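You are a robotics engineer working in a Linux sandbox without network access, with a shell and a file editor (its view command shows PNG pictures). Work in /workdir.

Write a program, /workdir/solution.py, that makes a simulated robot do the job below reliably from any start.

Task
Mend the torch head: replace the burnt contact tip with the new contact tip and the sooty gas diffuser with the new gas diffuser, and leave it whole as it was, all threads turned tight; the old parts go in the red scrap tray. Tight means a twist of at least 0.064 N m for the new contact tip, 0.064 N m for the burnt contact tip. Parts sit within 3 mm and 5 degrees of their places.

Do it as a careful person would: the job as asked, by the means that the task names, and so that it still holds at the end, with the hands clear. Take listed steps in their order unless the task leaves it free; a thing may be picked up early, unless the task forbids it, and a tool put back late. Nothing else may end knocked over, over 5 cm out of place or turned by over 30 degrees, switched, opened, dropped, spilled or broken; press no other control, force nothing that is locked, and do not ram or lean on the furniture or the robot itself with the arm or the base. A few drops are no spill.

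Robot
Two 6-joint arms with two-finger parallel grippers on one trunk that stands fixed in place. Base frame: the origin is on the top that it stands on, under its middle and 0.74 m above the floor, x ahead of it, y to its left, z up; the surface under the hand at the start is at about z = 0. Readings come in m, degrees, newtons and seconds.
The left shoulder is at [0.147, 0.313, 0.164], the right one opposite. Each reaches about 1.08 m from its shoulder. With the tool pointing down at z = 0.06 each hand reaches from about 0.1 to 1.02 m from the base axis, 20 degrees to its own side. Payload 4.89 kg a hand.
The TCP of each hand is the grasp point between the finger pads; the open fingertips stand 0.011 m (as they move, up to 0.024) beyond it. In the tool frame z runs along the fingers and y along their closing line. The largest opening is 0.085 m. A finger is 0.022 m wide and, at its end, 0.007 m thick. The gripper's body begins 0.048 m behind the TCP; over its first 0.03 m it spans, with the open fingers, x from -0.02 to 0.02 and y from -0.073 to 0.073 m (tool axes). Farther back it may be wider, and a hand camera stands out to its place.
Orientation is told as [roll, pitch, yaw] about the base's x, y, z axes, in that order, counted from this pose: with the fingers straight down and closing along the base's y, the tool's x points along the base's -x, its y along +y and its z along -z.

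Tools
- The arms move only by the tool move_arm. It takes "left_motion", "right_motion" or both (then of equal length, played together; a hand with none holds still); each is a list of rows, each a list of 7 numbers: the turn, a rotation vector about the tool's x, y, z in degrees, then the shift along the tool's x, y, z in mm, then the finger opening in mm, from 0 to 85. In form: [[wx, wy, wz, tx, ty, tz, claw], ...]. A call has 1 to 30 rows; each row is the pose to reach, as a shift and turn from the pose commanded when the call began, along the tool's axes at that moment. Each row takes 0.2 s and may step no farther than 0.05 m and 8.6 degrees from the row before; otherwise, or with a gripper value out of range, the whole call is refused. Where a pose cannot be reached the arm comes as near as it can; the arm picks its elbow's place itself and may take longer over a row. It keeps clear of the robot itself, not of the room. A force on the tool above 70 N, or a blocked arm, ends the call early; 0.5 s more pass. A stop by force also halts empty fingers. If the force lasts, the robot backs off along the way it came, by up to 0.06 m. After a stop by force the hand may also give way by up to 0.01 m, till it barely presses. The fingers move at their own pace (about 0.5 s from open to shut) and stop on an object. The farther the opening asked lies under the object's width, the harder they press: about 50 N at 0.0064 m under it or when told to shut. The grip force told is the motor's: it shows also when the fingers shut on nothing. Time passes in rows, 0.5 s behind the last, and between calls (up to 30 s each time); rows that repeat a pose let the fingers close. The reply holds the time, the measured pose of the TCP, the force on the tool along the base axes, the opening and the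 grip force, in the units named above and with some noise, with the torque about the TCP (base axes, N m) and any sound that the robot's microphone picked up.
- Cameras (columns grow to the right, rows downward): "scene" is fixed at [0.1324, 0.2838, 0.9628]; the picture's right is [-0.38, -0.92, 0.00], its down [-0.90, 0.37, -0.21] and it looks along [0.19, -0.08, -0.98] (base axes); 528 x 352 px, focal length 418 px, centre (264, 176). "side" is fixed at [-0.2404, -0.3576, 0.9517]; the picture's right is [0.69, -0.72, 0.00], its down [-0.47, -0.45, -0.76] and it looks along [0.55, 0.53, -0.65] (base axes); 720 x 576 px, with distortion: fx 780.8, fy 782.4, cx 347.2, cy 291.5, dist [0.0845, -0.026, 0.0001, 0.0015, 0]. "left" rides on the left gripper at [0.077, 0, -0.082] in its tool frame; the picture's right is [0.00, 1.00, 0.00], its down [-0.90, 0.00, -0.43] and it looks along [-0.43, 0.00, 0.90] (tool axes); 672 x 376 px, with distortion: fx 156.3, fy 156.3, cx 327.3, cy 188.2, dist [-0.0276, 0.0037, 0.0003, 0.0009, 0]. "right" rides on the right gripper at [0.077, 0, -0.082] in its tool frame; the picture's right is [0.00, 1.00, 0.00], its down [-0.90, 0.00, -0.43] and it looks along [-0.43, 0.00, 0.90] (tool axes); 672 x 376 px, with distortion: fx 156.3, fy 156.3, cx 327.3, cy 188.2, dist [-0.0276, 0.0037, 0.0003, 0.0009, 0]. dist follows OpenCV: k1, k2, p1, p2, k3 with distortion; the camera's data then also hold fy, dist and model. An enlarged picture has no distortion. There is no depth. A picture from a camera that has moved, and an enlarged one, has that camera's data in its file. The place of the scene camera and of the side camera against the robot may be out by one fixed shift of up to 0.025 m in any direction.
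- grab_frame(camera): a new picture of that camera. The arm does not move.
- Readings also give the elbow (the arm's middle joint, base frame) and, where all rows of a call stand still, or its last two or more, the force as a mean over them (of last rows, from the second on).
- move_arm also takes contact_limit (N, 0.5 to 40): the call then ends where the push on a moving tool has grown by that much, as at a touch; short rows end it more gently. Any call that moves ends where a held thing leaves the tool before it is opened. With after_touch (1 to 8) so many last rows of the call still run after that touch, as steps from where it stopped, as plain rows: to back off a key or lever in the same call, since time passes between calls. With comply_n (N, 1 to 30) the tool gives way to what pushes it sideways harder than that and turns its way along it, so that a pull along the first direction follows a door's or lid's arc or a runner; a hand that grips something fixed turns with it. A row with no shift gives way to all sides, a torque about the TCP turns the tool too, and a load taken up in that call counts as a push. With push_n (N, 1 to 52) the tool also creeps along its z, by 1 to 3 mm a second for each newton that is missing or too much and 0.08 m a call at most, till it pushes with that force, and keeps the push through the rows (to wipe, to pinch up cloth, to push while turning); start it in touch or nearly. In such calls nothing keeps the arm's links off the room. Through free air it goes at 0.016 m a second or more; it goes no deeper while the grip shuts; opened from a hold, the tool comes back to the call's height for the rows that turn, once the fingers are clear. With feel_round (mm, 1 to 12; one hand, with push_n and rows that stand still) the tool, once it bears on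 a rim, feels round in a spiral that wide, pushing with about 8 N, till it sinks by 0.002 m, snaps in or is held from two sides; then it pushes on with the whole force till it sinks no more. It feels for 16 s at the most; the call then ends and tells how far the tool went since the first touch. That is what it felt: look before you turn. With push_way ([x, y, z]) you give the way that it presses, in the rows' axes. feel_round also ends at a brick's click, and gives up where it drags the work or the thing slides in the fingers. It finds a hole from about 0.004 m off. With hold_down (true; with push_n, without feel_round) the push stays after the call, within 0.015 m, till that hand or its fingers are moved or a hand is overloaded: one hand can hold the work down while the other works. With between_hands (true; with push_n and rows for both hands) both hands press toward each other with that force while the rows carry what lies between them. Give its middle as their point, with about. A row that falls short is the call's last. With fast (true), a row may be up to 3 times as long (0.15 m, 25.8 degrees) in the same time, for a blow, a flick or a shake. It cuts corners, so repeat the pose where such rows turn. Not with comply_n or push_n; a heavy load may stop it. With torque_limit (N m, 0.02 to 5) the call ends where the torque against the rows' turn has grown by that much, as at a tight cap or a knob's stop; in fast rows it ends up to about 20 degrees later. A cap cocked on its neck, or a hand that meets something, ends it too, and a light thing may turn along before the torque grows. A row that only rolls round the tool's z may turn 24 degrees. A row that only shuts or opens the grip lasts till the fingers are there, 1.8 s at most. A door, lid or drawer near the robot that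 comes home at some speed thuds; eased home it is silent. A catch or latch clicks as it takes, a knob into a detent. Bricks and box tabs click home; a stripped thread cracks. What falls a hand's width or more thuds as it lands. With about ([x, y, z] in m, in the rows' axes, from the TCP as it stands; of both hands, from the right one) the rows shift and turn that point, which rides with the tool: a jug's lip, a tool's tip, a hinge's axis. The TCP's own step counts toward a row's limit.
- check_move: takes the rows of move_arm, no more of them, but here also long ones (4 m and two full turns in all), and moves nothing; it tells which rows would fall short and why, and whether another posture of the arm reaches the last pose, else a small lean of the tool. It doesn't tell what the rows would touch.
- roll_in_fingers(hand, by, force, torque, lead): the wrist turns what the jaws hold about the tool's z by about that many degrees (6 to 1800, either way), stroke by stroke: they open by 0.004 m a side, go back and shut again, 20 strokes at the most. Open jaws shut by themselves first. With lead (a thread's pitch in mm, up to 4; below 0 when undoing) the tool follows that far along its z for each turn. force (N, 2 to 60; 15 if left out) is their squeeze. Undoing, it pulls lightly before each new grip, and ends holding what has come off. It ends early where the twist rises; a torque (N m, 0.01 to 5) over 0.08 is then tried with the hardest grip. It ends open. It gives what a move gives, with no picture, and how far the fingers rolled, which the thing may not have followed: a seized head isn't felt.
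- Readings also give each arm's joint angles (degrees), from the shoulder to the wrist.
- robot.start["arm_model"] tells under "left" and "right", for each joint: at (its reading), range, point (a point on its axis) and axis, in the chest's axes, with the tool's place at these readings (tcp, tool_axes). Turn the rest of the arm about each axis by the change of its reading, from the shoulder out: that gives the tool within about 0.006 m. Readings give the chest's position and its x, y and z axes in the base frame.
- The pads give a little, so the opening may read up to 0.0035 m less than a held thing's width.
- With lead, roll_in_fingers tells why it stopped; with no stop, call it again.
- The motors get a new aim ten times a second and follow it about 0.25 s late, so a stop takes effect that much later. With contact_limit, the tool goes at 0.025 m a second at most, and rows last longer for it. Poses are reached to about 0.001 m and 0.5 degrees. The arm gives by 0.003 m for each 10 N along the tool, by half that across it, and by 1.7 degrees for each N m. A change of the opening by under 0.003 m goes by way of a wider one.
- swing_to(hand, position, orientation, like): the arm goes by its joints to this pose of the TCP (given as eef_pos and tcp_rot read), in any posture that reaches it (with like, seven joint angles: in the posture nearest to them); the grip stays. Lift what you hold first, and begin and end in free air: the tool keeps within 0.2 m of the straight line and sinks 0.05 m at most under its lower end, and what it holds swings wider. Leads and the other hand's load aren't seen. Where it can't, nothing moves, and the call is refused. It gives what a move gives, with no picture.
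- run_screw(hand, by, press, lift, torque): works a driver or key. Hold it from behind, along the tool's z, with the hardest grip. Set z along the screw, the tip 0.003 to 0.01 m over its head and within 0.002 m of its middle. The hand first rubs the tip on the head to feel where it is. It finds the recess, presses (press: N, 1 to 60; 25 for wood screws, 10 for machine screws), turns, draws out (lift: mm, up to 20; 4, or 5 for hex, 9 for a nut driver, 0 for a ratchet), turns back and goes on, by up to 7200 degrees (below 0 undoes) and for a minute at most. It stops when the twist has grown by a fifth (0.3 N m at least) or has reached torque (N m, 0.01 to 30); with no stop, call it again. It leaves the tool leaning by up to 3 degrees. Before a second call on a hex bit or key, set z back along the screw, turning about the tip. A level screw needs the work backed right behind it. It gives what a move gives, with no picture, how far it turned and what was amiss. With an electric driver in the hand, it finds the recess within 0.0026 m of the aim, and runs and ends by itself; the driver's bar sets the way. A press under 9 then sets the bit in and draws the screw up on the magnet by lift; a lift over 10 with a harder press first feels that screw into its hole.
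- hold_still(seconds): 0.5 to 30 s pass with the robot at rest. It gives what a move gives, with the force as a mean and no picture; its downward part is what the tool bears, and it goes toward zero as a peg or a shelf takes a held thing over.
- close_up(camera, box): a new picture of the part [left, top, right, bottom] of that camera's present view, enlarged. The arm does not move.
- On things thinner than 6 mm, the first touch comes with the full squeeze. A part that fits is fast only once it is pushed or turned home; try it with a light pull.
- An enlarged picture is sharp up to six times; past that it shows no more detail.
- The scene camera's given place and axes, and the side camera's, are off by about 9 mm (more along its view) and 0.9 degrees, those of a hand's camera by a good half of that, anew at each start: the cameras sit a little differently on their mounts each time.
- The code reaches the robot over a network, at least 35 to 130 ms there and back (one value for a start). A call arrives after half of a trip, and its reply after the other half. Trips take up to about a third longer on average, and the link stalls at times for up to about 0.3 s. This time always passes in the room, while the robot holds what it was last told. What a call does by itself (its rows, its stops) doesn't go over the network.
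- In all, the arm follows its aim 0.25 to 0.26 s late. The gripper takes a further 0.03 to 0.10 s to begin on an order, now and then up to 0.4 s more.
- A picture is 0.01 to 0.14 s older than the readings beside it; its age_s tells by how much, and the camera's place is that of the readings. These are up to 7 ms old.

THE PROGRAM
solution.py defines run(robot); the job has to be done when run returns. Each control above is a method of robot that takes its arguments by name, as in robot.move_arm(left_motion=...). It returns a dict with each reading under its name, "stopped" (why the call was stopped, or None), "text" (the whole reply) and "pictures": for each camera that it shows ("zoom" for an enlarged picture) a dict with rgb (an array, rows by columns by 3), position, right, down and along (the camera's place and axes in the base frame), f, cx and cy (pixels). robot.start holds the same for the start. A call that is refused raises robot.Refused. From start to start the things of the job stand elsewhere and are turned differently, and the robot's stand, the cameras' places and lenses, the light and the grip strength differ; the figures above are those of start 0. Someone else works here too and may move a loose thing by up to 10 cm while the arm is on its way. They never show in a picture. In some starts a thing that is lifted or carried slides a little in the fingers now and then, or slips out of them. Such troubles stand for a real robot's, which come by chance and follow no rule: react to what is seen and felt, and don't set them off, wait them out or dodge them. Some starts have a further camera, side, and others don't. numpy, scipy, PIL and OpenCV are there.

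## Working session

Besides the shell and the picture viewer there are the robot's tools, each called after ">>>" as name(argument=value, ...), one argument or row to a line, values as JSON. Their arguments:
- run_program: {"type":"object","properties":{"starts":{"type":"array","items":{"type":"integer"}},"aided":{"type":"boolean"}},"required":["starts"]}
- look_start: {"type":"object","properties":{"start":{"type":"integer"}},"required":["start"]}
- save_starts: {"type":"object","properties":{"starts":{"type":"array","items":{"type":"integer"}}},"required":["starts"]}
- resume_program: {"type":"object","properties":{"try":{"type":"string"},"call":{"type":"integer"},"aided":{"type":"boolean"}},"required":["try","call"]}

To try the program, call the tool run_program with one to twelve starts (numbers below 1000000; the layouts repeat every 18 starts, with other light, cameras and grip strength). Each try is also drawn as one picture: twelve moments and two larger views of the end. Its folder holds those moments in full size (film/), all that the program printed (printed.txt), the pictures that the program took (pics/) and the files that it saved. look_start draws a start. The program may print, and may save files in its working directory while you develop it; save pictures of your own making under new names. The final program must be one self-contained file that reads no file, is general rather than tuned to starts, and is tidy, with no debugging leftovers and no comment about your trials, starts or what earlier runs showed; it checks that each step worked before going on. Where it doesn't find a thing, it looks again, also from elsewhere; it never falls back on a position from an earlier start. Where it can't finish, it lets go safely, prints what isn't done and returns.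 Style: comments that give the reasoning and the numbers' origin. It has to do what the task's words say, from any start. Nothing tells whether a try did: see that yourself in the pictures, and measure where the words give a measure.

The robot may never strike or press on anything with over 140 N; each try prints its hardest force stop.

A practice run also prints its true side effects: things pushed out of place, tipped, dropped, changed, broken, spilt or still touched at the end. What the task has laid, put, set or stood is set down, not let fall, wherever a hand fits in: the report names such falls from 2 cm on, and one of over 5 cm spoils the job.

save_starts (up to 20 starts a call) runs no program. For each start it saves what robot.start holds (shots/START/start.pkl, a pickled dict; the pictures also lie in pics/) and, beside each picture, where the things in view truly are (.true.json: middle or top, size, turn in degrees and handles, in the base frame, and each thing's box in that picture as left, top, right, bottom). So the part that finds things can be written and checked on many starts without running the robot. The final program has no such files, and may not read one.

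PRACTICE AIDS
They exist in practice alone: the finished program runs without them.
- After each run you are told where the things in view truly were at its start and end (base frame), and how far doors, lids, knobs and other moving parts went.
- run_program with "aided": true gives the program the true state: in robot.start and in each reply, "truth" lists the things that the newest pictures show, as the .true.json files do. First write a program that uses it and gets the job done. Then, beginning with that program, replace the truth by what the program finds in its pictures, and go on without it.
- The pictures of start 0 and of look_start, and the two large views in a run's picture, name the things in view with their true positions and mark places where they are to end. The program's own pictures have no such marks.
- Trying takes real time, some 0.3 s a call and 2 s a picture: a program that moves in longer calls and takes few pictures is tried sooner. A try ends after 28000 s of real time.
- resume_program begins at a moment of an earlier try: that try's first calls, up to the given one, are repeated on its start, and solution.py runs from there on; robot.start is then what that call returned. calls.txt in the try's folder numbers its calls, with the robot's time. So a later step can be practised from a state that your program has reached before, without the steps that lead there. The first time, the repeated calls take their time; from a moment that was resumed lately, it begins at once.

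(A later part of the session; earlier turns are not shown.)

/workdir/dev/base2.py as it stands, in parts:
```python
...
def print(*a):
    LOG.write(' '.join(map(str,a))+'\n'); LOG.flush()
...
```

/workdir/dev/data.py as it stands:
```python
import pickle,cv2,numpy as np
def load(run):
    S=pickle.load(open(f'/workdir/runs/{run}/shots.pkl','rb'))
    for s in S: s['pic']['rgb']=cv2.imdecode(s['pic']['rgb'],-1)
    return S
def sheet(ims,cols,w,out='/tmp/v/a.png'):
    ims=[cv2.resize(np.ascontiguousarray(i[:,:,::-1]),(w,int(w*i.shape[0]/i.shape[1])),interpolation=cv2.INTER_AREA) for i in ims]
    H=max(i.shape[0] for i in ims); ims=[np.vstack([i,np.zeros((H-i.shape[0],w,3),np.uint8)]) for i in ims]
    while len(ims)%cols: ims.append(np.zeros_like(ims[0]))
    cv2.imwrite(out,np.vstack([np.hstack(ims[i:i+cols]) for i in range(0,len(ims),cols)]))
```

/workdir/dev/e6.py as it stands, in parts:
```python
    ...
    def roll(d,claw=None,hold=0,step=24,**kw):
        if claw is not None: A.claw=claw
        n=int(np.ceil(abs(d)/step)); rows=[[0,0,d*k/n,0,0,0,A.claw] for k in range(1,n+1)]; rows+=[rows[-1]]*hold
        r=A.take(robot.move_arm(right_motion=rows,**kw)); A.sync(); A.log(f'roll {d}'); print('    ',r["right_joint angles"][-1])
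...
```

View /workdir/start0/pics/000_side.png

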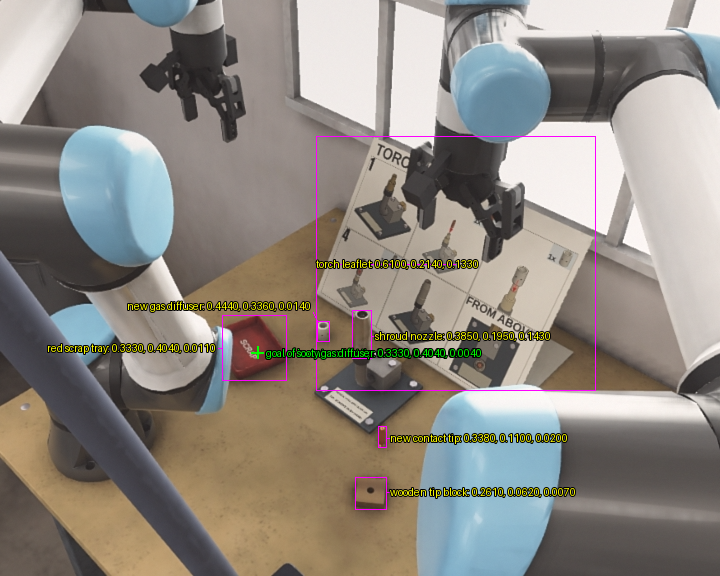

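```bash
mkdir -p /workdir/dev/src; cd /workdir
cat > dev/v0.py <<'E'
import numpy as np, cv2
from scipy.optimize import least_squares
from scipy.spatial.transform import Rotation
UP=np.array([0,0,1.])
def unit(v): return v/np.linalg.norm(v,axis=-1,keepdims=True)
class View:
    def __init__(self, picture, fix=np.zeros(6)):
        self.rgb = np.ascontiguousarray(picture['rgb'])
        self.f = picture['f']
        self.middle = np.array([picture['cx'], picture['cy']])
        self.given = (1000*np.array(picture['position']), np.array([picture[k] for k in ('right','down','along')]))
        self.correct(fix)
    def correct(self, fix):
        eye, axes = self.given
        self.eye = eye + fix[:3] @ axes
        self.axes = Rotation.from_rotvec(fix[3:], degrees=True).as_matrix() @ axes
    def project(self, points):
        q = (points-self.eye) @ self.axes.T
        return self.middle + self.f*q[...,:2]/np.maximum(q[...,2:],1.0)
    def on_level(self, pixels, z):
        pixels=np.asarray(pixels,float)
        rays = np.concatenate([(pixels-self.middle)/self.f, np.ones(pixels.shape[:-1]+(1,))],-1) @ self.axes
        return self.eye + rays*(z-self.eye[2])/rays[...,2:]
    def ortho(self, z, x0, y0, nx, ny, res):
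        X,Y=np.meshgrid(x0+res*np.arange(nx), y0+res*np.arange(ny), indexing='ij')
        uv=self.project(np.dstack([X,Y,np.full_like(X,z)])).astype(np.float32)
        return cv2.remap(self.rgb,uv[...,0],uv[...,1],cv2.INTER_LINEAR)
E
cat > /tmp/t1.py <<'E'
import sys; sys.path.insert(0,'/workdir/dev')
from data import *; from v0 import *
ims=[]
for s in (2,10):
    S=load(f'012_start{s}')
    c=1000*np.array([t for t in S[0]['truth'] if t['name']=='shroud nozzle'][0]['centre'])
    for x in [x for x in S if x['tag']=='cal']:
        v=View(x['pic']); ims.append(v.ortho(8,c[0]-80,c[1]-80,480,480,1/3))
    for x in [x for x in S if x['tag']=='cal']:
        v=View(x['pic']); ims.append(v.ortho(181,c[0]-24,c[1]-24,480,480,0.1))
sheet(ims,3,400)
E
python3 /tmp/t1.py
```

```text
(no output)
```

View /tmp/v/a.png

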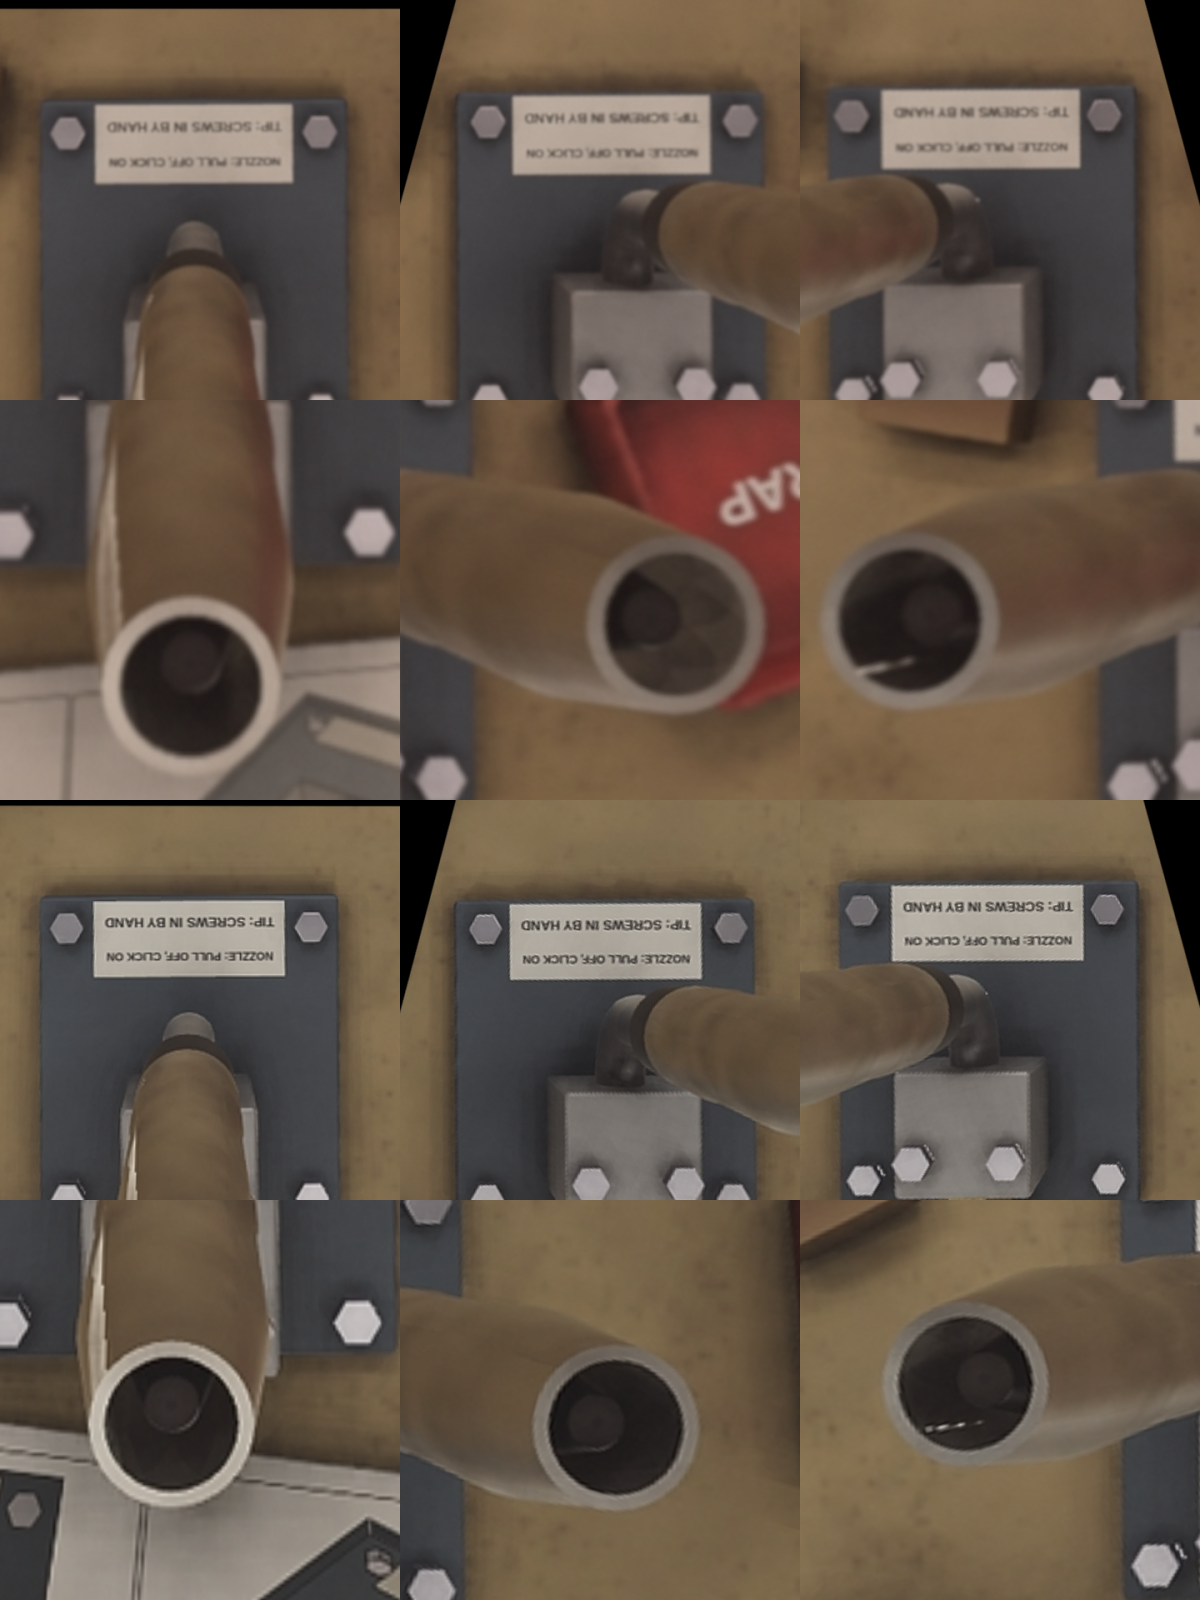

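```bash
cd /workdir; cat > dev/v1.py <<'E'
from v0 import *
def sample(image, pixels):
    shape=pixels.shape[:-1]
    flat=pixels.reshape(-1,2).astype(np.float32)
    n=len(flat); pad=-n%1024
    flat=np.vstack([flat,np.zeros((pad,2),np.float32)]).reshape(-1,1024,2)
    out=cv2.remap(image,flat,None,cv2.INTER_LINEAR,borderMode=cv2.BORDER_REPLICATE)
    return out.reshape((n+pad,)+image.shape[2:])[:n].reshape(shape+image.shape[2:])
def normals_of(view, points, tangents):
    uv=view.project(points); t=unit(view.project(points+0.1*tangents)-uv+1e-9)
    return uv, np.stack([-t[...,1],t[...,0]],-1)
def inside(view,uv,m=2):
    h,w=view.rgb.shape[:2]
    return (uv[...,0]>m)&(uv[...,0]<w-1-m)&(uv[...,1]>m)&(uv[...,1]<h-1-m)
def smooth(view):
    if not hasattr(view,'sm'): view.sm=cv2.GaussianBlur(view.rgb.astype(np.float32),(0,0),0.8)
    return view.sm
def nearest_edges(view, uv, n, reach):
    steps=np.arange(-reach-1,reach+1.01,0.5)
    t=np.stack([n[:,1],-n[:,0]],-1)
    line=uv[:,None]+steps[None,:,None]*n[:,None]
    colour=sum(sample(smooth(view),line+k*t[:,None]) for k in (-1.5,0,1.5))/3
    slope=np.linalg.norm(colour[:,2:]-colour[:,:-2],axis=-1); steps=steps[1:-1]
    peak=np.zeros_like(slope,bool); peak[:,1:-1]=(slope[:,1:-1]>=slope[:,:-2])&(slope[:,1:-1]>slope[:,2:])
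    merit=peak*np.sqrt(slope)*np.exp(-0.5*(steps/(0.7*reach))**2)
    k=np.clip(merit.argmax(1),1,len(steps)-2); i=np.arange(len(k))
    a,b,c=slope[i,k-1],slope[i,k],slope[i,k+1]
    off=steps[k]+0.25*np.clip((a-c)/np.minimum(a-2*b+c,-1e-6),-1,1)
    w=b**2/(b**2+5**2)*peak.any(1)*inside(view,uv)
    return off,w
def refine(views, edges, params, reaches=(6,4,3,2,2), prior=None):
    """edges(params, view) -> function(params)->(points,tangents)"""
    params=np.array(params,float); start=params.copy()
    for reach in reaches:
        obs=[]
        for view in views:
            f=edges(params,view); uv,n=normals_of(view,*f(params)); off,w=nearest_edges(view,uv,n,reach)
            obs.append((view,f,uv+off[:,None]*n,n,w))
        def miss(p): return np.concatenate([((v.project(f(p)[0])-at)*n).sum(1) for v,f,at,n,w in obs])
        W=np.concatenate([o[4] for o in obs]); r=miss(params)
        J=np.stack([(miss(params+0.01*e)-r)/0.01 for e in np.eye(len(params))],1)
        P=np.diag(1/np.array(prior)**2) if prior is not None else 1e-4*np.eye(len(params))
        d=np.zeros(len(params))
        for k in range(6):
            w=W/(1+((r+J@d)/(0.25*reach if k else reach))**2)
            d=-np.linalg.solve(J.T@(J*w[:,None])+P,J.T@(w*r)+P@(params-start))
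        params+=d
    q=(W*(abs(r+J@d)<1.0)).mean()
    return params,q
def turn(a):
    a=np.radians(a); return np.array([[np.cos(a),-np.sin(a),0],[np.sin(a),np.cos(a),0],[0,0,1]])
def rect_corners(p,z):
    return np.array([p[0],p[1],z])+(np.array([[1,1,0],[-1,1,0],[-1,-1,0],[1,-1,0]])*[p[3]/2,p[4]/2,0])@turn(p[2]).T
def rect_edges(p,z):
    a=rect_corners(p,z); b=np.roll(a,-1,0); u=np.linspace(0.08,0.92,25)[:,None,None]
    return (a+u*(b-a)).reshape(-1,3),np.tile(unit(b-a),(25,1))
def ring_edges(c,radii,n=60):
    a=np.linspace(0,2*np.pi,n,endpoint=False); e=np.stack([np.cos(a),np.sin(a),0*a],1); t=np.cross(UP,e)
    return np.vstack([c+r*e for r in radii]),np.vstack([t]*len(radii))
def edge_field(view,sigma):
    im=cv2.GaussianBlur(view.rgb.astype(np.float32),(0,0),sigma)
    gx,gy=cv2.Sobel(im,-1,1,0)/8*sigma,cv2.Sobel(im,-1,0,1)/8*sigma
    xx,yy,xy=(gx*gx).sum(2),(gy*gy).sum(2),(gx*gy).sum(2)
    s=xx+yy+4**2
    F=np.dstack([(xx-yy)/s,2*xy/s]); F[[0,-1]]=0; F[:,[0,-1]]=0
    return F
def agreement(view,field,points,tangents,shifts):
    uv,n=normals_of(view,points,tangents); w=np.stack([n[:,0]**2-n[:,1]**2,2*n[:,0]*n[:,1]],1)
    return (sample(field,view.project(points[None]+shifts[:,None]))*w).sum(-1).mean(-1)
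def grid(r,step):
    g=np.arange(-r,r+1e-6,step); X,Y=np.meshgrid(g,g); return np.stack([X.ravel(),Y.ravel(),0*X.ravel()],1)
def find_labels(view,centre,half):
    im=view.ortho(8,centre[0]-half[0],centre[1]-half[1],2*half[0],2*half[1],1.0).astype(np.float32)
    g=im.mean(2); table=np.median(g[g>0]); out=[]
    for level in (0.8,0.95,1.1):
        mask=(g>level*table).astype(np.uint8)
        mask=cv2.morphologyEx(mask,cv2.MORPH_OPEN,np.ones((2,2),np.uint8),anchor=(0,0))
        for c in cv2.findContours(mask,cv2.RETR_LIST,cv2.CHAIN_APPROX_NONE)[0]:
            (v,u),(a,b),ang=cv2.minAreaRect(c)
            if abs(max(a,b)/78-1)<0.15 and abs(min(a,b)/31-1)<0.2 and cv2.contourArea(c)>0.75*a*b:
                yaw=90-ang if a<b else -ang
                out.append([u+centre[0]-half[0],v+centre[1]-half[1],(yaw+90)%180-90,min(a,b)+1,max(a,b)+1])
    return out
E
cat > /tmp/t2.py <<'E'
import sys; sys.path.insert(0,'/workdir/dev')
from data import *; from v1 import *
import pickle
np.set_printoptions(precision=2,suppress=True,linewidth=200)
FIX={}
for s in (0,1,2,5,7,10,13,16):
    S=load(f'012_start{s}')
    c=1000*np.array([t for t in S[0]['truth'] if t['name']=='shroud nozzle'][0]['centre'])
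    V=[View(x['pic']) for x in S if x['tag'] in('survey2','cal')]
    L=find_labels(V[0],[300,100],[250,400])
    fix=np.zeros(6); lab=L[0]; top=np.array([lab[0]+36,lab[1],181])
    for it in range(2):
        marks=[]; info=[]
        for i,v in enumerate(V):
            v.correct(fix)
            if it==0:
                l=find_labels(v,lab[:2],[70,70])[0]
                F=edge_field(v,1.5); G=grid(18,0.6); sc=agreement(v,F,*ring_edges(top,(8.2,10.3),30),G); t0=top+G[sc.argmax()]
            else: l=lab; t0=top
            l,q1=refine([v],lambda p,_:lambda p:rect_edges(p,8),l)
            t,q2=refine([v],lambda p,_:lambda p:ring_edges(p,(8.25,10.3)),t0,(3,2,2),prior=(50,50,5))
            marks.append(v.project(np.vstack([rect_corners(l,8),t]))); info.append((l[3],l[4],t[2],q1,q2))
        def res(p):
            P=np.vstack([rect_corners(p[6:11],8),p[11:14]]); out=[]
            for i,(v,m) in enumerate(zip(V,marks)):
                v.correct(p[:6]); out.append(((v.project(P)-m)*[[1],[1],[1],[1],[2 if i else 0.5]]).ravel())
            return np.r_[np.concatenate(out)/0.2,p[:3]/5,p[3:6]/0.6,(p[13]-181)/0.3]
        sol=least_squares(res,np.r_[fix,lab,top]); fix,lab,top=sol.x[:6],sol.x[6:11],sol.x[11:]
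    print(s,len(L),'fix',fix,'label',lab-[c[0],c[1],0,0,0],'top',top-[c[0],c[1],0],'rms',np.sqrt((sol.fun[:-7]**2).mean())*0.2)
    if s in(0,13): print(np.array(info))
    FIX[s]=fix
pickle.dump(FIX,open('/tmp/fix.pkl','wb'))
E
time python3 /tmp/t2.py
```

```text
0 3 fix [ 1.39 -3.75 -0.29  0.16  0.39 -0.2 ] label [-28.63  -0.42  -0.37  30.34  76.43] top [ -0.35  -0.64 180.98] rms 0.12383905392197501
[[ 30.65  76.65 175.27   1.     0.99]
 [ 30.28  76.34 174.67   1.     0.99]
 [ 30.35  76.47 174.96   1.     0.93]
 [ 30.31  76.39 174.82   1.     0.92]]
1 3 fix [-0.8   6.89  2.59 -0.2  -0.2   0.35] label [-28.24   1.18   0.34  30.29  76.36] top [ -0.27   1.2  181.07] rms 0.17659199404631568
2 3 fix [-0.66 -7.01  8.36 -0.13 -0.32 -0.1 ] label [-28.    -1.41   0.31  30.43  76.37] top [ -0.08  -1.   181.16] rms 0.1077420068509411
5 3 fix [-3.4   1.47 10.01  0.19 -0.81  0.43] label [-26.81  -1.21   1.25  30.32  76.04] top [  0.87  -0.63 181.21] rms 0.2524897256700817
7 3 fix [-0.76  6.93 -0.65 -0.02 -0.16  0.83] label [-27.34  -1.18   0.48  30.01  75.51] top [ -0.63  -0.62 181.11] rms 0.1340140224240167
10 3 fix [ 2.07 -1.98 -1.03 -0.26 -0.29 -0.22] label [-28.2   -0.5    0.21  30.25  76.45] top [ -0.17  -0.54 181.13] rms 0.22269220631929196
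13 3 fix [ 2.87 -1.08 -5.25 -0.26 -0.22  0.86] label [-28.6   -1.13   0.84  30.46  76.56] top [ -0.52  -0.55 181.09] rms 0.20258741095779356
[[ 30.94  76.62 175.08   0.99   0.93]
 [ 30.31  76.17 173.71   0.99   0.99]
 [ 30.3   76.28 173.95   0.99   0.92]
 [ 30.27  76.26 173.96   0.99   0.85]]
16 3 fix [-1.82  1.76  8.3  -0.   -0.21  0.28] label [-28.16  -1.7    0.22  30.31  76.43] top [ -0.04  -1.33 181.18] rms 0.13055971789616005
real	0m7.441s
user	0m7.225s
sys	0m0.410s
```

```bash
cd /workdir; for s in 1 2 5 16; do echo start $s; grep -h -E "inhand|^grip" runs/012_start$s/log.txt | cut -c1-150 | head -9; done
```

```text
start 1
grip shroud nozzle t=28.8 p=[385.2 145.3 150.4] rot=[0.1, 0.1, 0.2] F=[ 0.2 -0.5 -0.6] Tz=0.02 op=27.2 g=42.3 
  inhand lifted shroud nozzle (array([-0.3, -0.1, -7.1]), 0) 27.2
  inhand carried shroud nozzle (array([-0.1,  0. , -7. ]), 0) 27.2
grip sooty gas diffuser t=49.8 p=[384.5 145.  157.3] rot=[0.2, -0.2, 0.2] F=[-0.7 -0.6  2.5] Tz=0.01 op=20.1 g=37.9 
  inhand lifted sooty gas diffuser (array([  0.5,  -0.4, -16.6]), 0) 20.1
  inhand carried sooty gas diffuser (array([  1. ,  -0.2, -16.8]), 0) 20.1
grip new contact tip t=69.3 p=[416.7 -72.9  35.6] rot=[-0.3, 0.1, -0.3] F=[-0.3 -0.4 -0.9] Tz=-0.02 op=12.0 g=29.6 
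  inhand lifted new contact tip (array([  0. ,   0.1, -15.5]), 0) 12.0
  inhand torch new contact tip (array([  1. ,   0.3, -15.5]), 1) 11.799999999999999
start 2
grip shroud nozzle t=30.6 p=[385.2  95.  149.9] rot=[0.1, 0.3, -0.1] F=[0.4 0.4 0.1] Tz=-0.06 op=27.1 g=44.9 
  inhand lifted shroud nozzle (array([-0.3,  0.3, -6.4]), 0) 27.099999999999998
  inhand carried shroud nozzle (array([-0.5,  0.4, -6.4]), 0) 27.099999999999998
grip sooty gas diffuser t=53.2 p=[384.9  95.6 156.6] rot=[0.0, -0.1, -0.1] F=[-0.5  0.  -0.6] Tz=0.04 op=20.3 g=45.7 
  inhand lifted sooty gas diffuser (array([ -0.4,   0.5, -15.6]), 0) 20.299999999999997
  inhand carried sooty gas diffuser (array([ -0.1,  -0.1, -15.1]), 0) 20.299999999999997
grip new contact tip t=72.4 p=[ 429.2 -123.9   36.2] rot=[0.0, 0.0, 0.4] F=[ 0.3 -0.2  0.1] Tz=0.02 op=12.0 g=33.1 
  inhand lifted new contact tip (array([ -0.2,  -0.3, -16.5]), 1) 12.0
  inhand torch new contact tip (array([ -0.4,   0.2, -15.9]), 1) 12.0
start 5
grip shroud nozzle t=27.4 p=[335.2  95.2 150. ] rot=[0.1, -0.4, -0.3] F=[-0.5  0.3  0.1] Tz=0.08 op=27.1 g=55.4 
  inhand lifted shroud nozzle (array([-0.2,  0.6, -7.4]), 0) 27.099999999999998
  inhand carried shroud nozzle (array([ 0.2,  0.4, -6.5]), 1) 27.099999999999998
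grip sooty gas diffuser t=49.7 p=[335.2  94.5 156.7] rot=[0.4, 0.5, -0.2] F=[ 0.5 -0.3  1. ] Tz=0.0 op=20.5 g=57.4 
  inhand lifted sooty gas diffuser (array([ -0.3,  -0.1, -16.5]), 0) 20.5
  inhand carried sooty gas diffuser (array([  0. ,   0.4, -15.8]), 1) 20.5
grip new contact tip t=73.2 p=[189.5 219.7  35.6] rot=[-0.1, -0.1, -0.1] F=[ 0.8 -0.2  0.4] Tz=0.01 op=11.7 g=36.5 
  inhand lifted new contact tip (array([  0.3,   0.4, -15.7]), 0) 11.700000000000001
  inhand torch new contact tip (array([ -0.5,  -0.2, -16.1]), 0) 11.700000000000001
start 16
grip shroud nozzle t=31.3 p=[384.9  94.9 149.9] rot=[0.3, 0.1, -0.2] F=[ 0.4 -0.9  0.7] Tz=0.04 op=27.4 g=51.7 
  inhand lifted shroud nozzle (array([-0.4,  0.1, -7.4]), 0) 27.400000000000002
  inhand carried shroud nozzle (array([-0.3,  0. , -6.9]), 0) 27.400000000000002
grip sooty gas diffuser t=53.8 p=[384.7  95.1 157.5] rot=[0.1, 0.2, 0.3] F=[ 0.7 -0.2 -0.2] Tz=0.0 op=20.2 g=53.1 
  inhand lifted sooty gas diffuser (array([  0.1,  -0.4, -16.3]), 0) 20.2
  inhand carried sooty gas diffuser (array([  0.5,  -0.1, -16. ]), 0) 20.2
grip shroud nozzle t=75.0 p=[ 250.2 -160.2   45.6] rot=[0.0, 0.2, -0.2] F=[-0.2 -0.7 -0.5] Tz=0.01 op=27.2 g=51.4 
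  inhand lifted shroud nozzle (array([ 0.3,  0. , -7.5]), 0) 27.2
  inhand torch shroud nozzle (array([ 0. , -0.7, -7.7]), 0) 27.2
```

```bash
cd /workdir; cat > /tmp/t3.py <<'E'
import sys; sys.path.insert(0,'/workdir/dev')
from data import *
np.set_printoptions(precision=2,suppress=True,linewidth=200)
for s in (1,16):
    S=load(f'012_start{s}')
    for x in S[:17]:
        p=x['pic']; d=1000*(p['position']-x['p']-x['R']@[0.077,0,-0.082]); print(s,x['tag'][:16].ljust(16),d,np.round(x['p']*1000),p['age_s'])
E
python3 /tmp/t3.py
```

```text
1 survey           [-0.76  0.71 -0.26] [329. 120. 379.] 0.051
1 survey2          [-0.66  0.51 -0.26] [329. 120. 379.] 0.02
1 far new contact  [-0.46  0.41 -0.16] [329. 120. 379.] 0.044
1 far new gas diff [-0.46  0.31 -0.16] [329. 120. 379.] 0.033
1 cal              [-1.    1.03 -0.6 ] [384. 145. 231.] 0.035
1 cal              [-0.8   0.27 -0.57] [385. 145. 230.] 0.019
1 cal              [-0.49  1.4  -0.5 ] [385. 144. 230.] 0.019
1 near shroud nozz [-0.84  0.65 -0.43] [385. 146. 199.] 0.048
1 hand shroud nozz [-0.94  0.91 -0.43] [385. 145. 241.] 0.029
1 hand shroud nozz [-1.4   0.85 -0.8 ] [ 289. -160.  240.] 0.023
1 put shroud nozzl [-0.96  1.34 -0.67] [ 289. -159.  240.] 0.041
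1 torch old        [-1.29  1.05 -0.47] [385. 145. 220.] 0.032
1 near sooty gas d [-0.91  0.88 -0.63] [386. 146. 207.] 0.042
1 hand sooty gas d [-1.21  0.78 -0.53] [384. 145. 241.] 0.026
1 hand sooty gas d [-0.66  0.98 -0.67] [249.  79. 240.] 0.05
1 put sooty gas di [-1.06  0.98 -0.77] [251.  79. 240.] 0.047
1 near new contact [-1.39  1.07 -0.97] [417. -72.  86.] 0.02
16 survey           [ 0.14 -0.74 -0.47] [328. 118. 380.] 0.043
16 survey2          [ 0.34 -0.94 -0.37] [328. 118. 380.] 0.026
16 far new contact  [ 0.54 -1.04 -0.27] [328. 118. 380.] 0.053
16 far new gas diff [ 0.54 -1.14 -0.27] [328. 118. 380.] 0.033
16 cal              [ 0.2 -1.1 -0.3] [386.  98. 232.] 0.041
16 cal              [-0.22 -0.87 -0.13] [386.  95. 227.] 0.03
16 cal              [ 0.35 -1.29 -0.53] [383.  94. 230.] 0.025
16 near shroud nozz [-0.24 -1.    0.17] [385.  95. 200.] 0.02
16 hand shroud nozz [-0.14 -1.24 -0.43] [382.  94. 243.] 0.051
16 hand shroud nozz [-0.1  -1.01 -0.1 ] [ 252. -160.  236.] 0.022
16 put shroud nozzl [ 0.04 -0.79 -0.47] [ 251. -160.  241.] 0.029
16 torch old        [-0.1  -1.39 -0.4 ] [380.  97. 216.] 0.05
16 near sooty gas d [ 0.21 -1.26 -0.37] [386.  93. 206.] 0.044
16 hand sooty gas d [ 0.21 -1.16 -0.37] [383.  95. 240.] 0.034
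16 hand sooty gas d [ 0.18 -1.01  0.27] [254.   1. 238.] 0.045
16 put sooty gas di [ 0.13 -1.17 -0.2 ] [247.  -1. 242.] 0.038
16 near shroud nozz [ 0.07 -1.27 -0.2 ] [ 251. -162.   95.] 0.026
```

```bash
cd /workdir
python3 - <<'E'
s=open('/tmp/t2.py').read()
s=s.replace("V=[View(x['pic']) for x in S if x['tag'] in('survey2','cal')]","V=[mk(x) for x in S if x['tag'] in('survey2','cal')]").replace("(8.2,10.3)","(7.85,9.8)").replace("(8.25,10.3)","(7.85,9.8)")
s=s.replace("FIX={}","""FIX={}
def mk(x):
    v=View(x['pic']); R=x['R']; v.given=(1000*x['p']+R@[77,0,-82],np.array([[0,1,0],[-0.9033,0,-0.429],[-0.429,0,0.9033]])@R.T); v.correct(np.zeros(6)); return v""")
open('/tmp/t2.py','w').write(s)
E
python3 /tmp/t2.py
```

```text
0 3 fix [ 0.68 -3.72  0.19  0.25  0.18  0.17] label [-27.93   0.04   0.06  30.33  76.4 ] top [  0.05   0.07 181.04] rms 0.11916752575805722
[[ 30.66  76.58 181.58   1.     0.99]
 [ 30.29  76.32 181.29   1.     0.99]
 [ 30.34  76.41 181.42   1.     0.93]
 [ 30.31  76.38 181.42   1.     0.92]]
1 3 fix [-1.17  5.82  1.7  -0.05 -0.4   0.79] label [-28.28  -0.09   0.78  30.38  76.62] top [  0.01   0.3  181.05] rms 0.13170054090981806
2 3 fix [-1.23 -7.09  8.55 -0.11 -0.47  0.28] label [-28.17  -0.46   0.7   30.42  76.34] top [ -0.08  -0.04 181.12] rms 0.12767868391879666
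5 3 fix [-1.14  0.33  7.32  0.58 -0.08 -1.19] label [-28.42   0.36  -0.58  30.54  76.67] top [ -0.21   0.14 180.86] rms 0.37792070333937167
7 3 fix [-1.13  6.08 -3.72  0.14 -0.28  1.01] label [-28.    -0.31   0.68  30.32  76.31] top [  0.04   0.14 181.03] rms 0.12755610510530294
10 3 fix [ 2.3  -2.62 -2.81  0.02 -0.27 -0.32] label [-28.13   0.05   0.17  30.43  76.93] top [  0.15   0.09 181.22] rms 0.19244786748852524
13 3 fix [ 2.46 -1.22 -5.96 -0.09 -0.36  1.15] label [-27.96  -0.52   1.02  30.53  76.76] top [  0.09   0.   181.23] rms 0.2097780084426384
[[ 31.1   76.98 180.91   0.99   0.91]
 [ 30.52  76.63 182.61   0.99   0.99]
 [ 30.5   76.81 182.69   0.99   0.91]
 [ 30.47  76.81 182.78   0.99   0.84]]
16 3 fix [-1.94  1.94  7.54  0.07 -0.35  0.53] label [-28.23  -0.24   0.49  30.42  76.72] top [ -0.01   0.01 181.62] rms 0.39019437548546065
```

```bash
cd /workdir; cat > dev/v2.py <<'E'
from v1 import *
import pickle
from data import load, sheet
def mk(x,fix=np.zeros(6)):
    v=View(x['pic']); R=x['R']; v.given=(1000*x['p']+R@[77,0,-82],np.array([[0,1,0],[-0.9033,0,-0.429],[-0.429,0,0.9033]])@R.T); v.correct(fix); v.p=1000*x['p']; v.R=R; return v
def frame_of(axis):
    axis=np.asarray(axis,float)
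    a=unit(np.cross(axis,UP)) if abs(axis[2])<0.9 else unit(np.cross(axis,[0,1.,0]))
    return np.stack([a,np.cross(axis,a),axis],1)
class Solid:
    def __init__(s,outer,inner,rims):
        s.outer=np.array(outer,float); s.inner=np.array(inner,float); s.rims=rims
        s.length=s.outer[-1,0]; s.radius=s.outer[:,1].max()
    def within(s,P,m=0.12):
        z=P[...,2]; r=np.hypot(P[...,0],P[...,1])
        return (z>m)&(z<s.length-m)&(r<np.interp(z,*s.outer.T)-m)&(r>np.interp(z,*s.inner.T)+m)
    def outline(s,eye,gap=1.5):
        P,T=[],[]
        for z,r in s.rims:
            n=int(2*np.pi*r/gap); a=(np.arange(n)+0.5)*2*np.pi/n; e=np.stack([np.cos(a),np.sin(a),0*a],1)
            P.append(r*e+z*UP); T.append(np.cross(UP,e))
        rho,phi=np.hypot(*eye[:2]),np.arctan2(eye[1],eye[0])
        for (z0,r0),(z1,r1) in zip(s.outer[:-1],s.outer[1:]):
            if z1-z0<gap: continue
            c=(r0+(r1-r0)/(z1-z0)*(eye[2]-z0))/max(rho,1e-6)
            if abs(c)>=1: continue
            n=int((z1-z0)/gap); u=((np.arange(n)+0.5)/n)[:,None]
            for a in (phi+np.arccos(c),phi-np.arccos(c)):
                e=np.array([np.cos(a),np.sin(a),0]); A,B=r0*e+z0*UP,r1*e+z1*UP
                P.append(A+u*(B-A)); T.append(np.tile(unit(B-A),(n,1)))
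        P,T=np.vstack(P),np.vstack(T)
        d=np.linspace(0.3,np.hypot(s.length,2*s.radius)**0.5,40)**2
        hid=s.within(P[:,None]+d[None,:,None]*unit(eye-P)[:,None]).any(1)
        return P[~hid],T[~hid]
def draw(v,P,col=(0,255,0),crop=None,sc=3):
    uv=v.project(P); c=uv.mean(0); h=crop or int(max(np.ptp(uv,axis=0))/2+15)
    M=np.array([[sc,0,-(c[0]-h)*sc],[0,sc,-(c[1]-h)*sc]],float)
    im=cv2.warpAffine(v.rgb,M,(2*h*sc,2*h*sc),flags=cv2.INTER_CUBIC)
    im=np.clip(im*1.35,0,255).astype(np.uint8)
    for p in uv@M[:,:2].T+M[:,2]: cv2.circle(im,(int(p[0]*16),int(p[1]*16)),16,col,-1,cv2.LINE_AA,4)
    return im
NOZ=lambda a=13.5,b=56,c=9.8,d=7.85:Solid([(0,a),(b,a),(76,c)],[(0,11),(56,11),(76,d)],[(0,a),(0,11),(76,c),(76,d)])
DIF=lambda a=10,b=7:Solid([(0,a),(28,a)],[(0,b),(28,b)],[(0,a),(0,b),(28,a),(28,b)])
TIP=lambda a=4,b=8,c=6,d=30,e=3.5:Solid([(0,a),(b,a),(b+0.01,c),(d,c),(40,e)],[(0,-1),(40,-1)],[(0,a),(b,c),(40,e)])
E
cat > /tmp/t4.py <<'E'
import sys; sys.path.insert(0,'/workdir/dev')
from v2 import *
FIX=pickle.load(open('/tmp/fix.pkl','rb'))
ims=[]
for s in (0,1):
    S=load(f'012_start{s}')
    for nm,sol in (('new contact tip',TIP()),('new gas diffuser',DIF()),('shroud nozzle',NOZ())):
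        for tag in ('near ','hand '):
            x=[x for x in S if x['tag']==tag+nm]
            x=x[-1] if nm=='shroud nozzle' and tag=='near ' and s==1 else x[0]
            v=mk(x,FIX[s]); c=1000*np.array([t for t in x['truth'] if t['name']==nm][0]['centre']); f=c-UP*sol.length/2
            P,T=sol.outline(v.eye-f); ims.append(draw(v,P+f))
sheet(ims,4,420)
E
python3 /tmp/t4.py
```

```text
Traceback (most recent call last):
  File "/tmp/t4.py", line 10, in <module>
    x=x[-1] if nm=='shroud nozzle' and tag=='near ' and s==1 else x[0]
                                                                  ~^^^
IndexError: list index out of range
```

View /tmp/v/a.png

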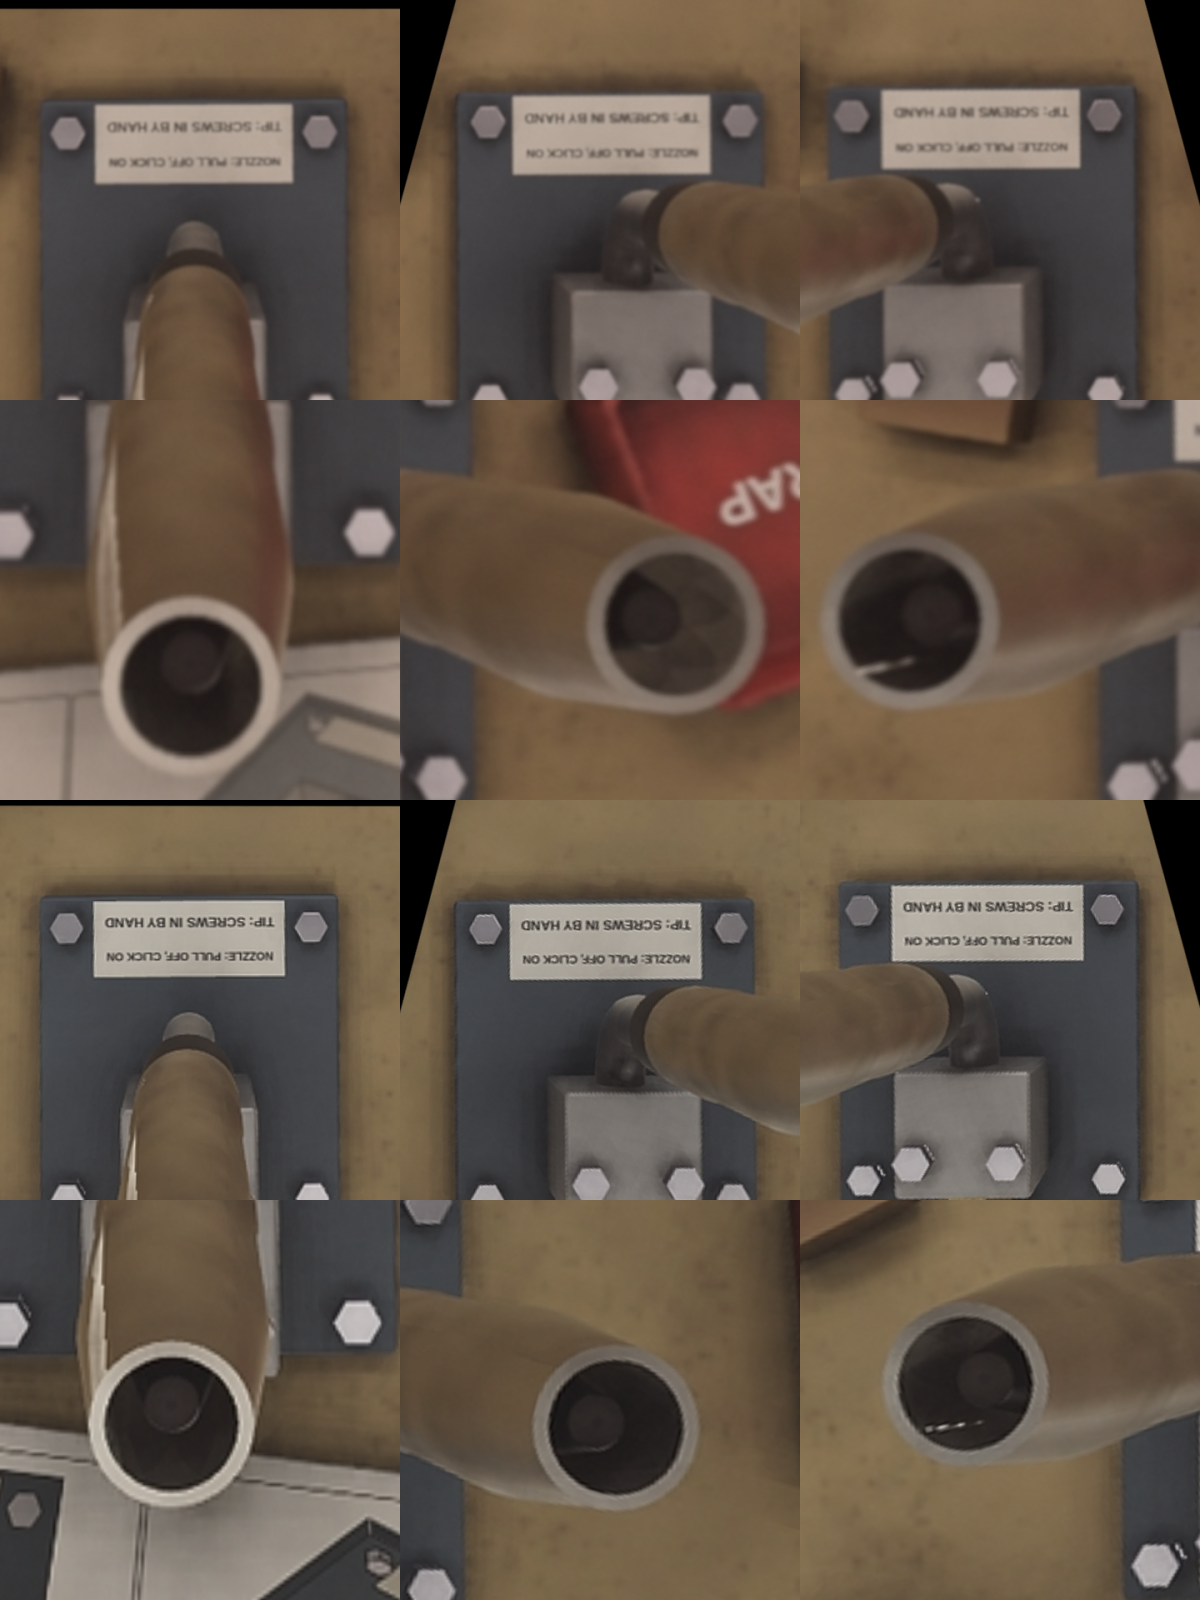

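```bash
cd /workdir; sed -i 's/for s in (0,1):/for s in (2,1):/' /tmp/t4.py; python3 /tmp/t4.py
```

```text
Traceback (most recent call last):
  File "/tmp/t4.py", line 10, in <module>
    x=x[-1] if nm=='shroud nozzle' and tag=='near ' and s==1 else x[0]
                                                                  ~^^^
IndexError: list index out of range
```

View /tmp/v/a.png

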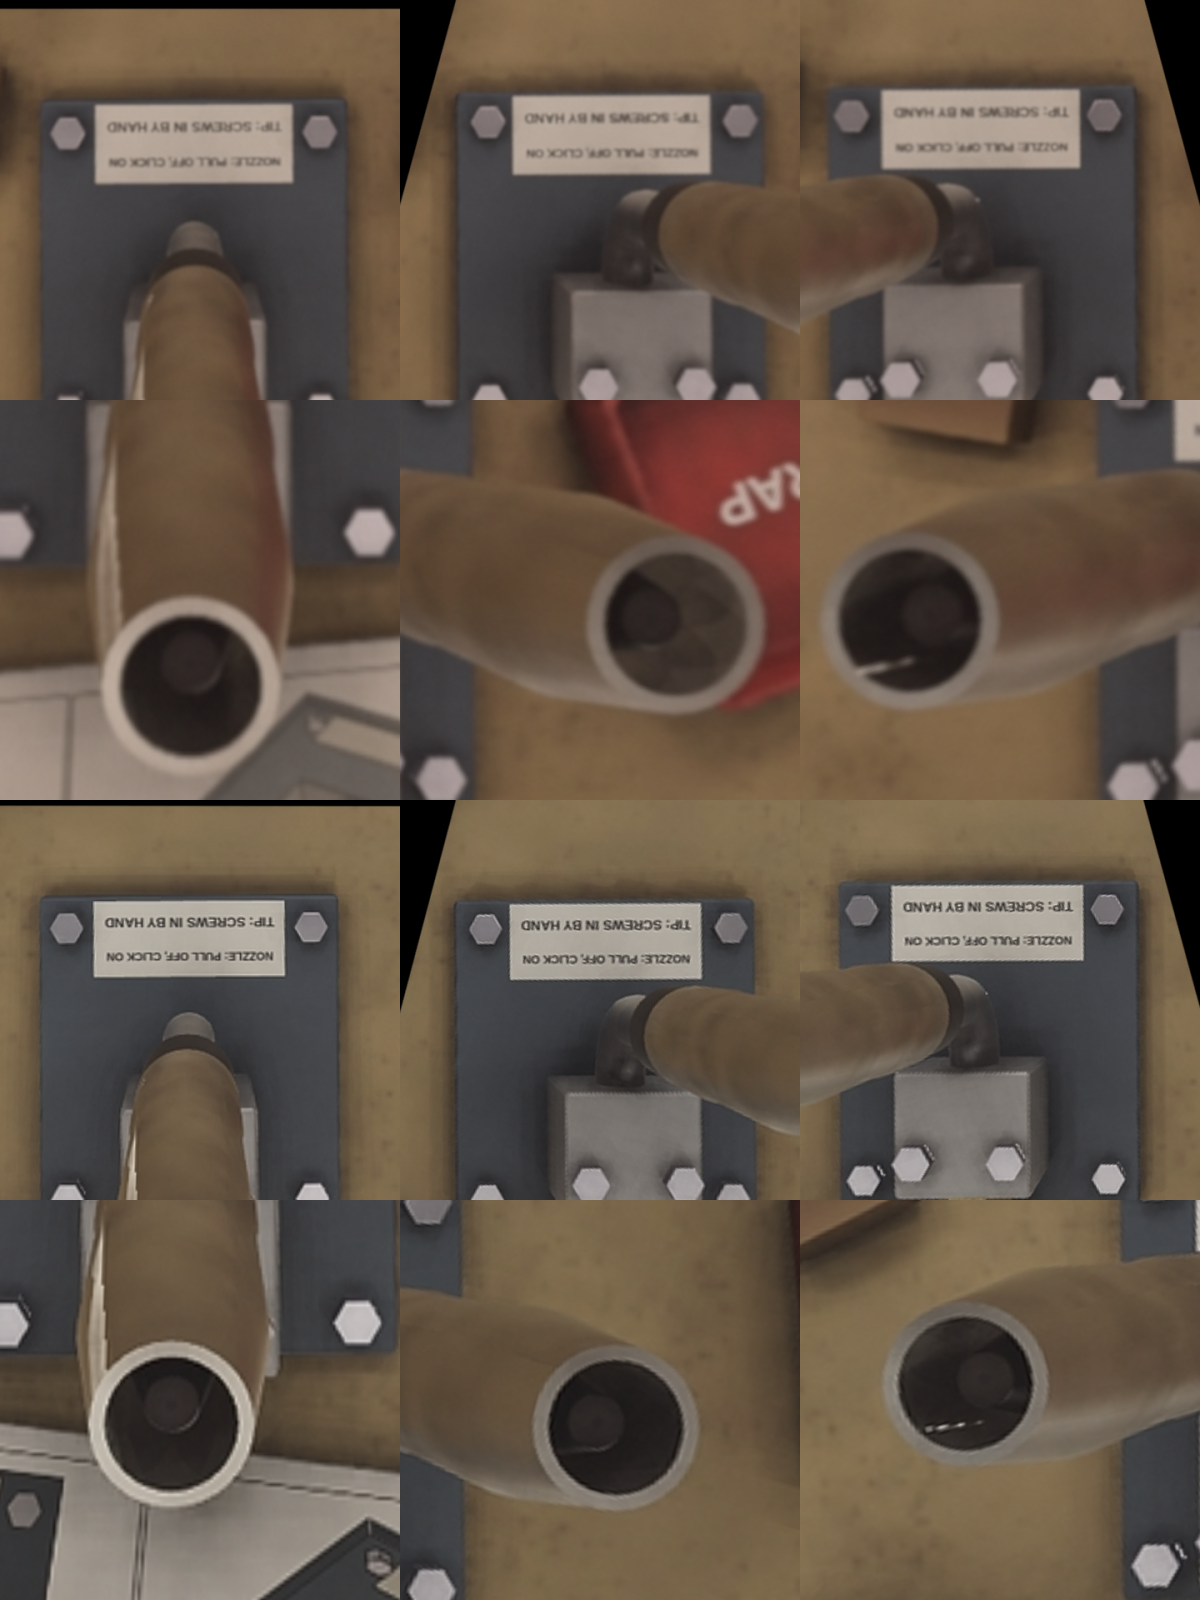

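```bash
cd /workdir; rm /tmp/v/a.png; sed -i "s/            x=x\[-1\] if nm/            if not x: continue\n            x=x[-1] if nm/; s/(2,1)/(2,5)/; s/s==1/s==5/" /tmp/t4.py; python3 /tmp/t4.py
```

```text
(no output)
```

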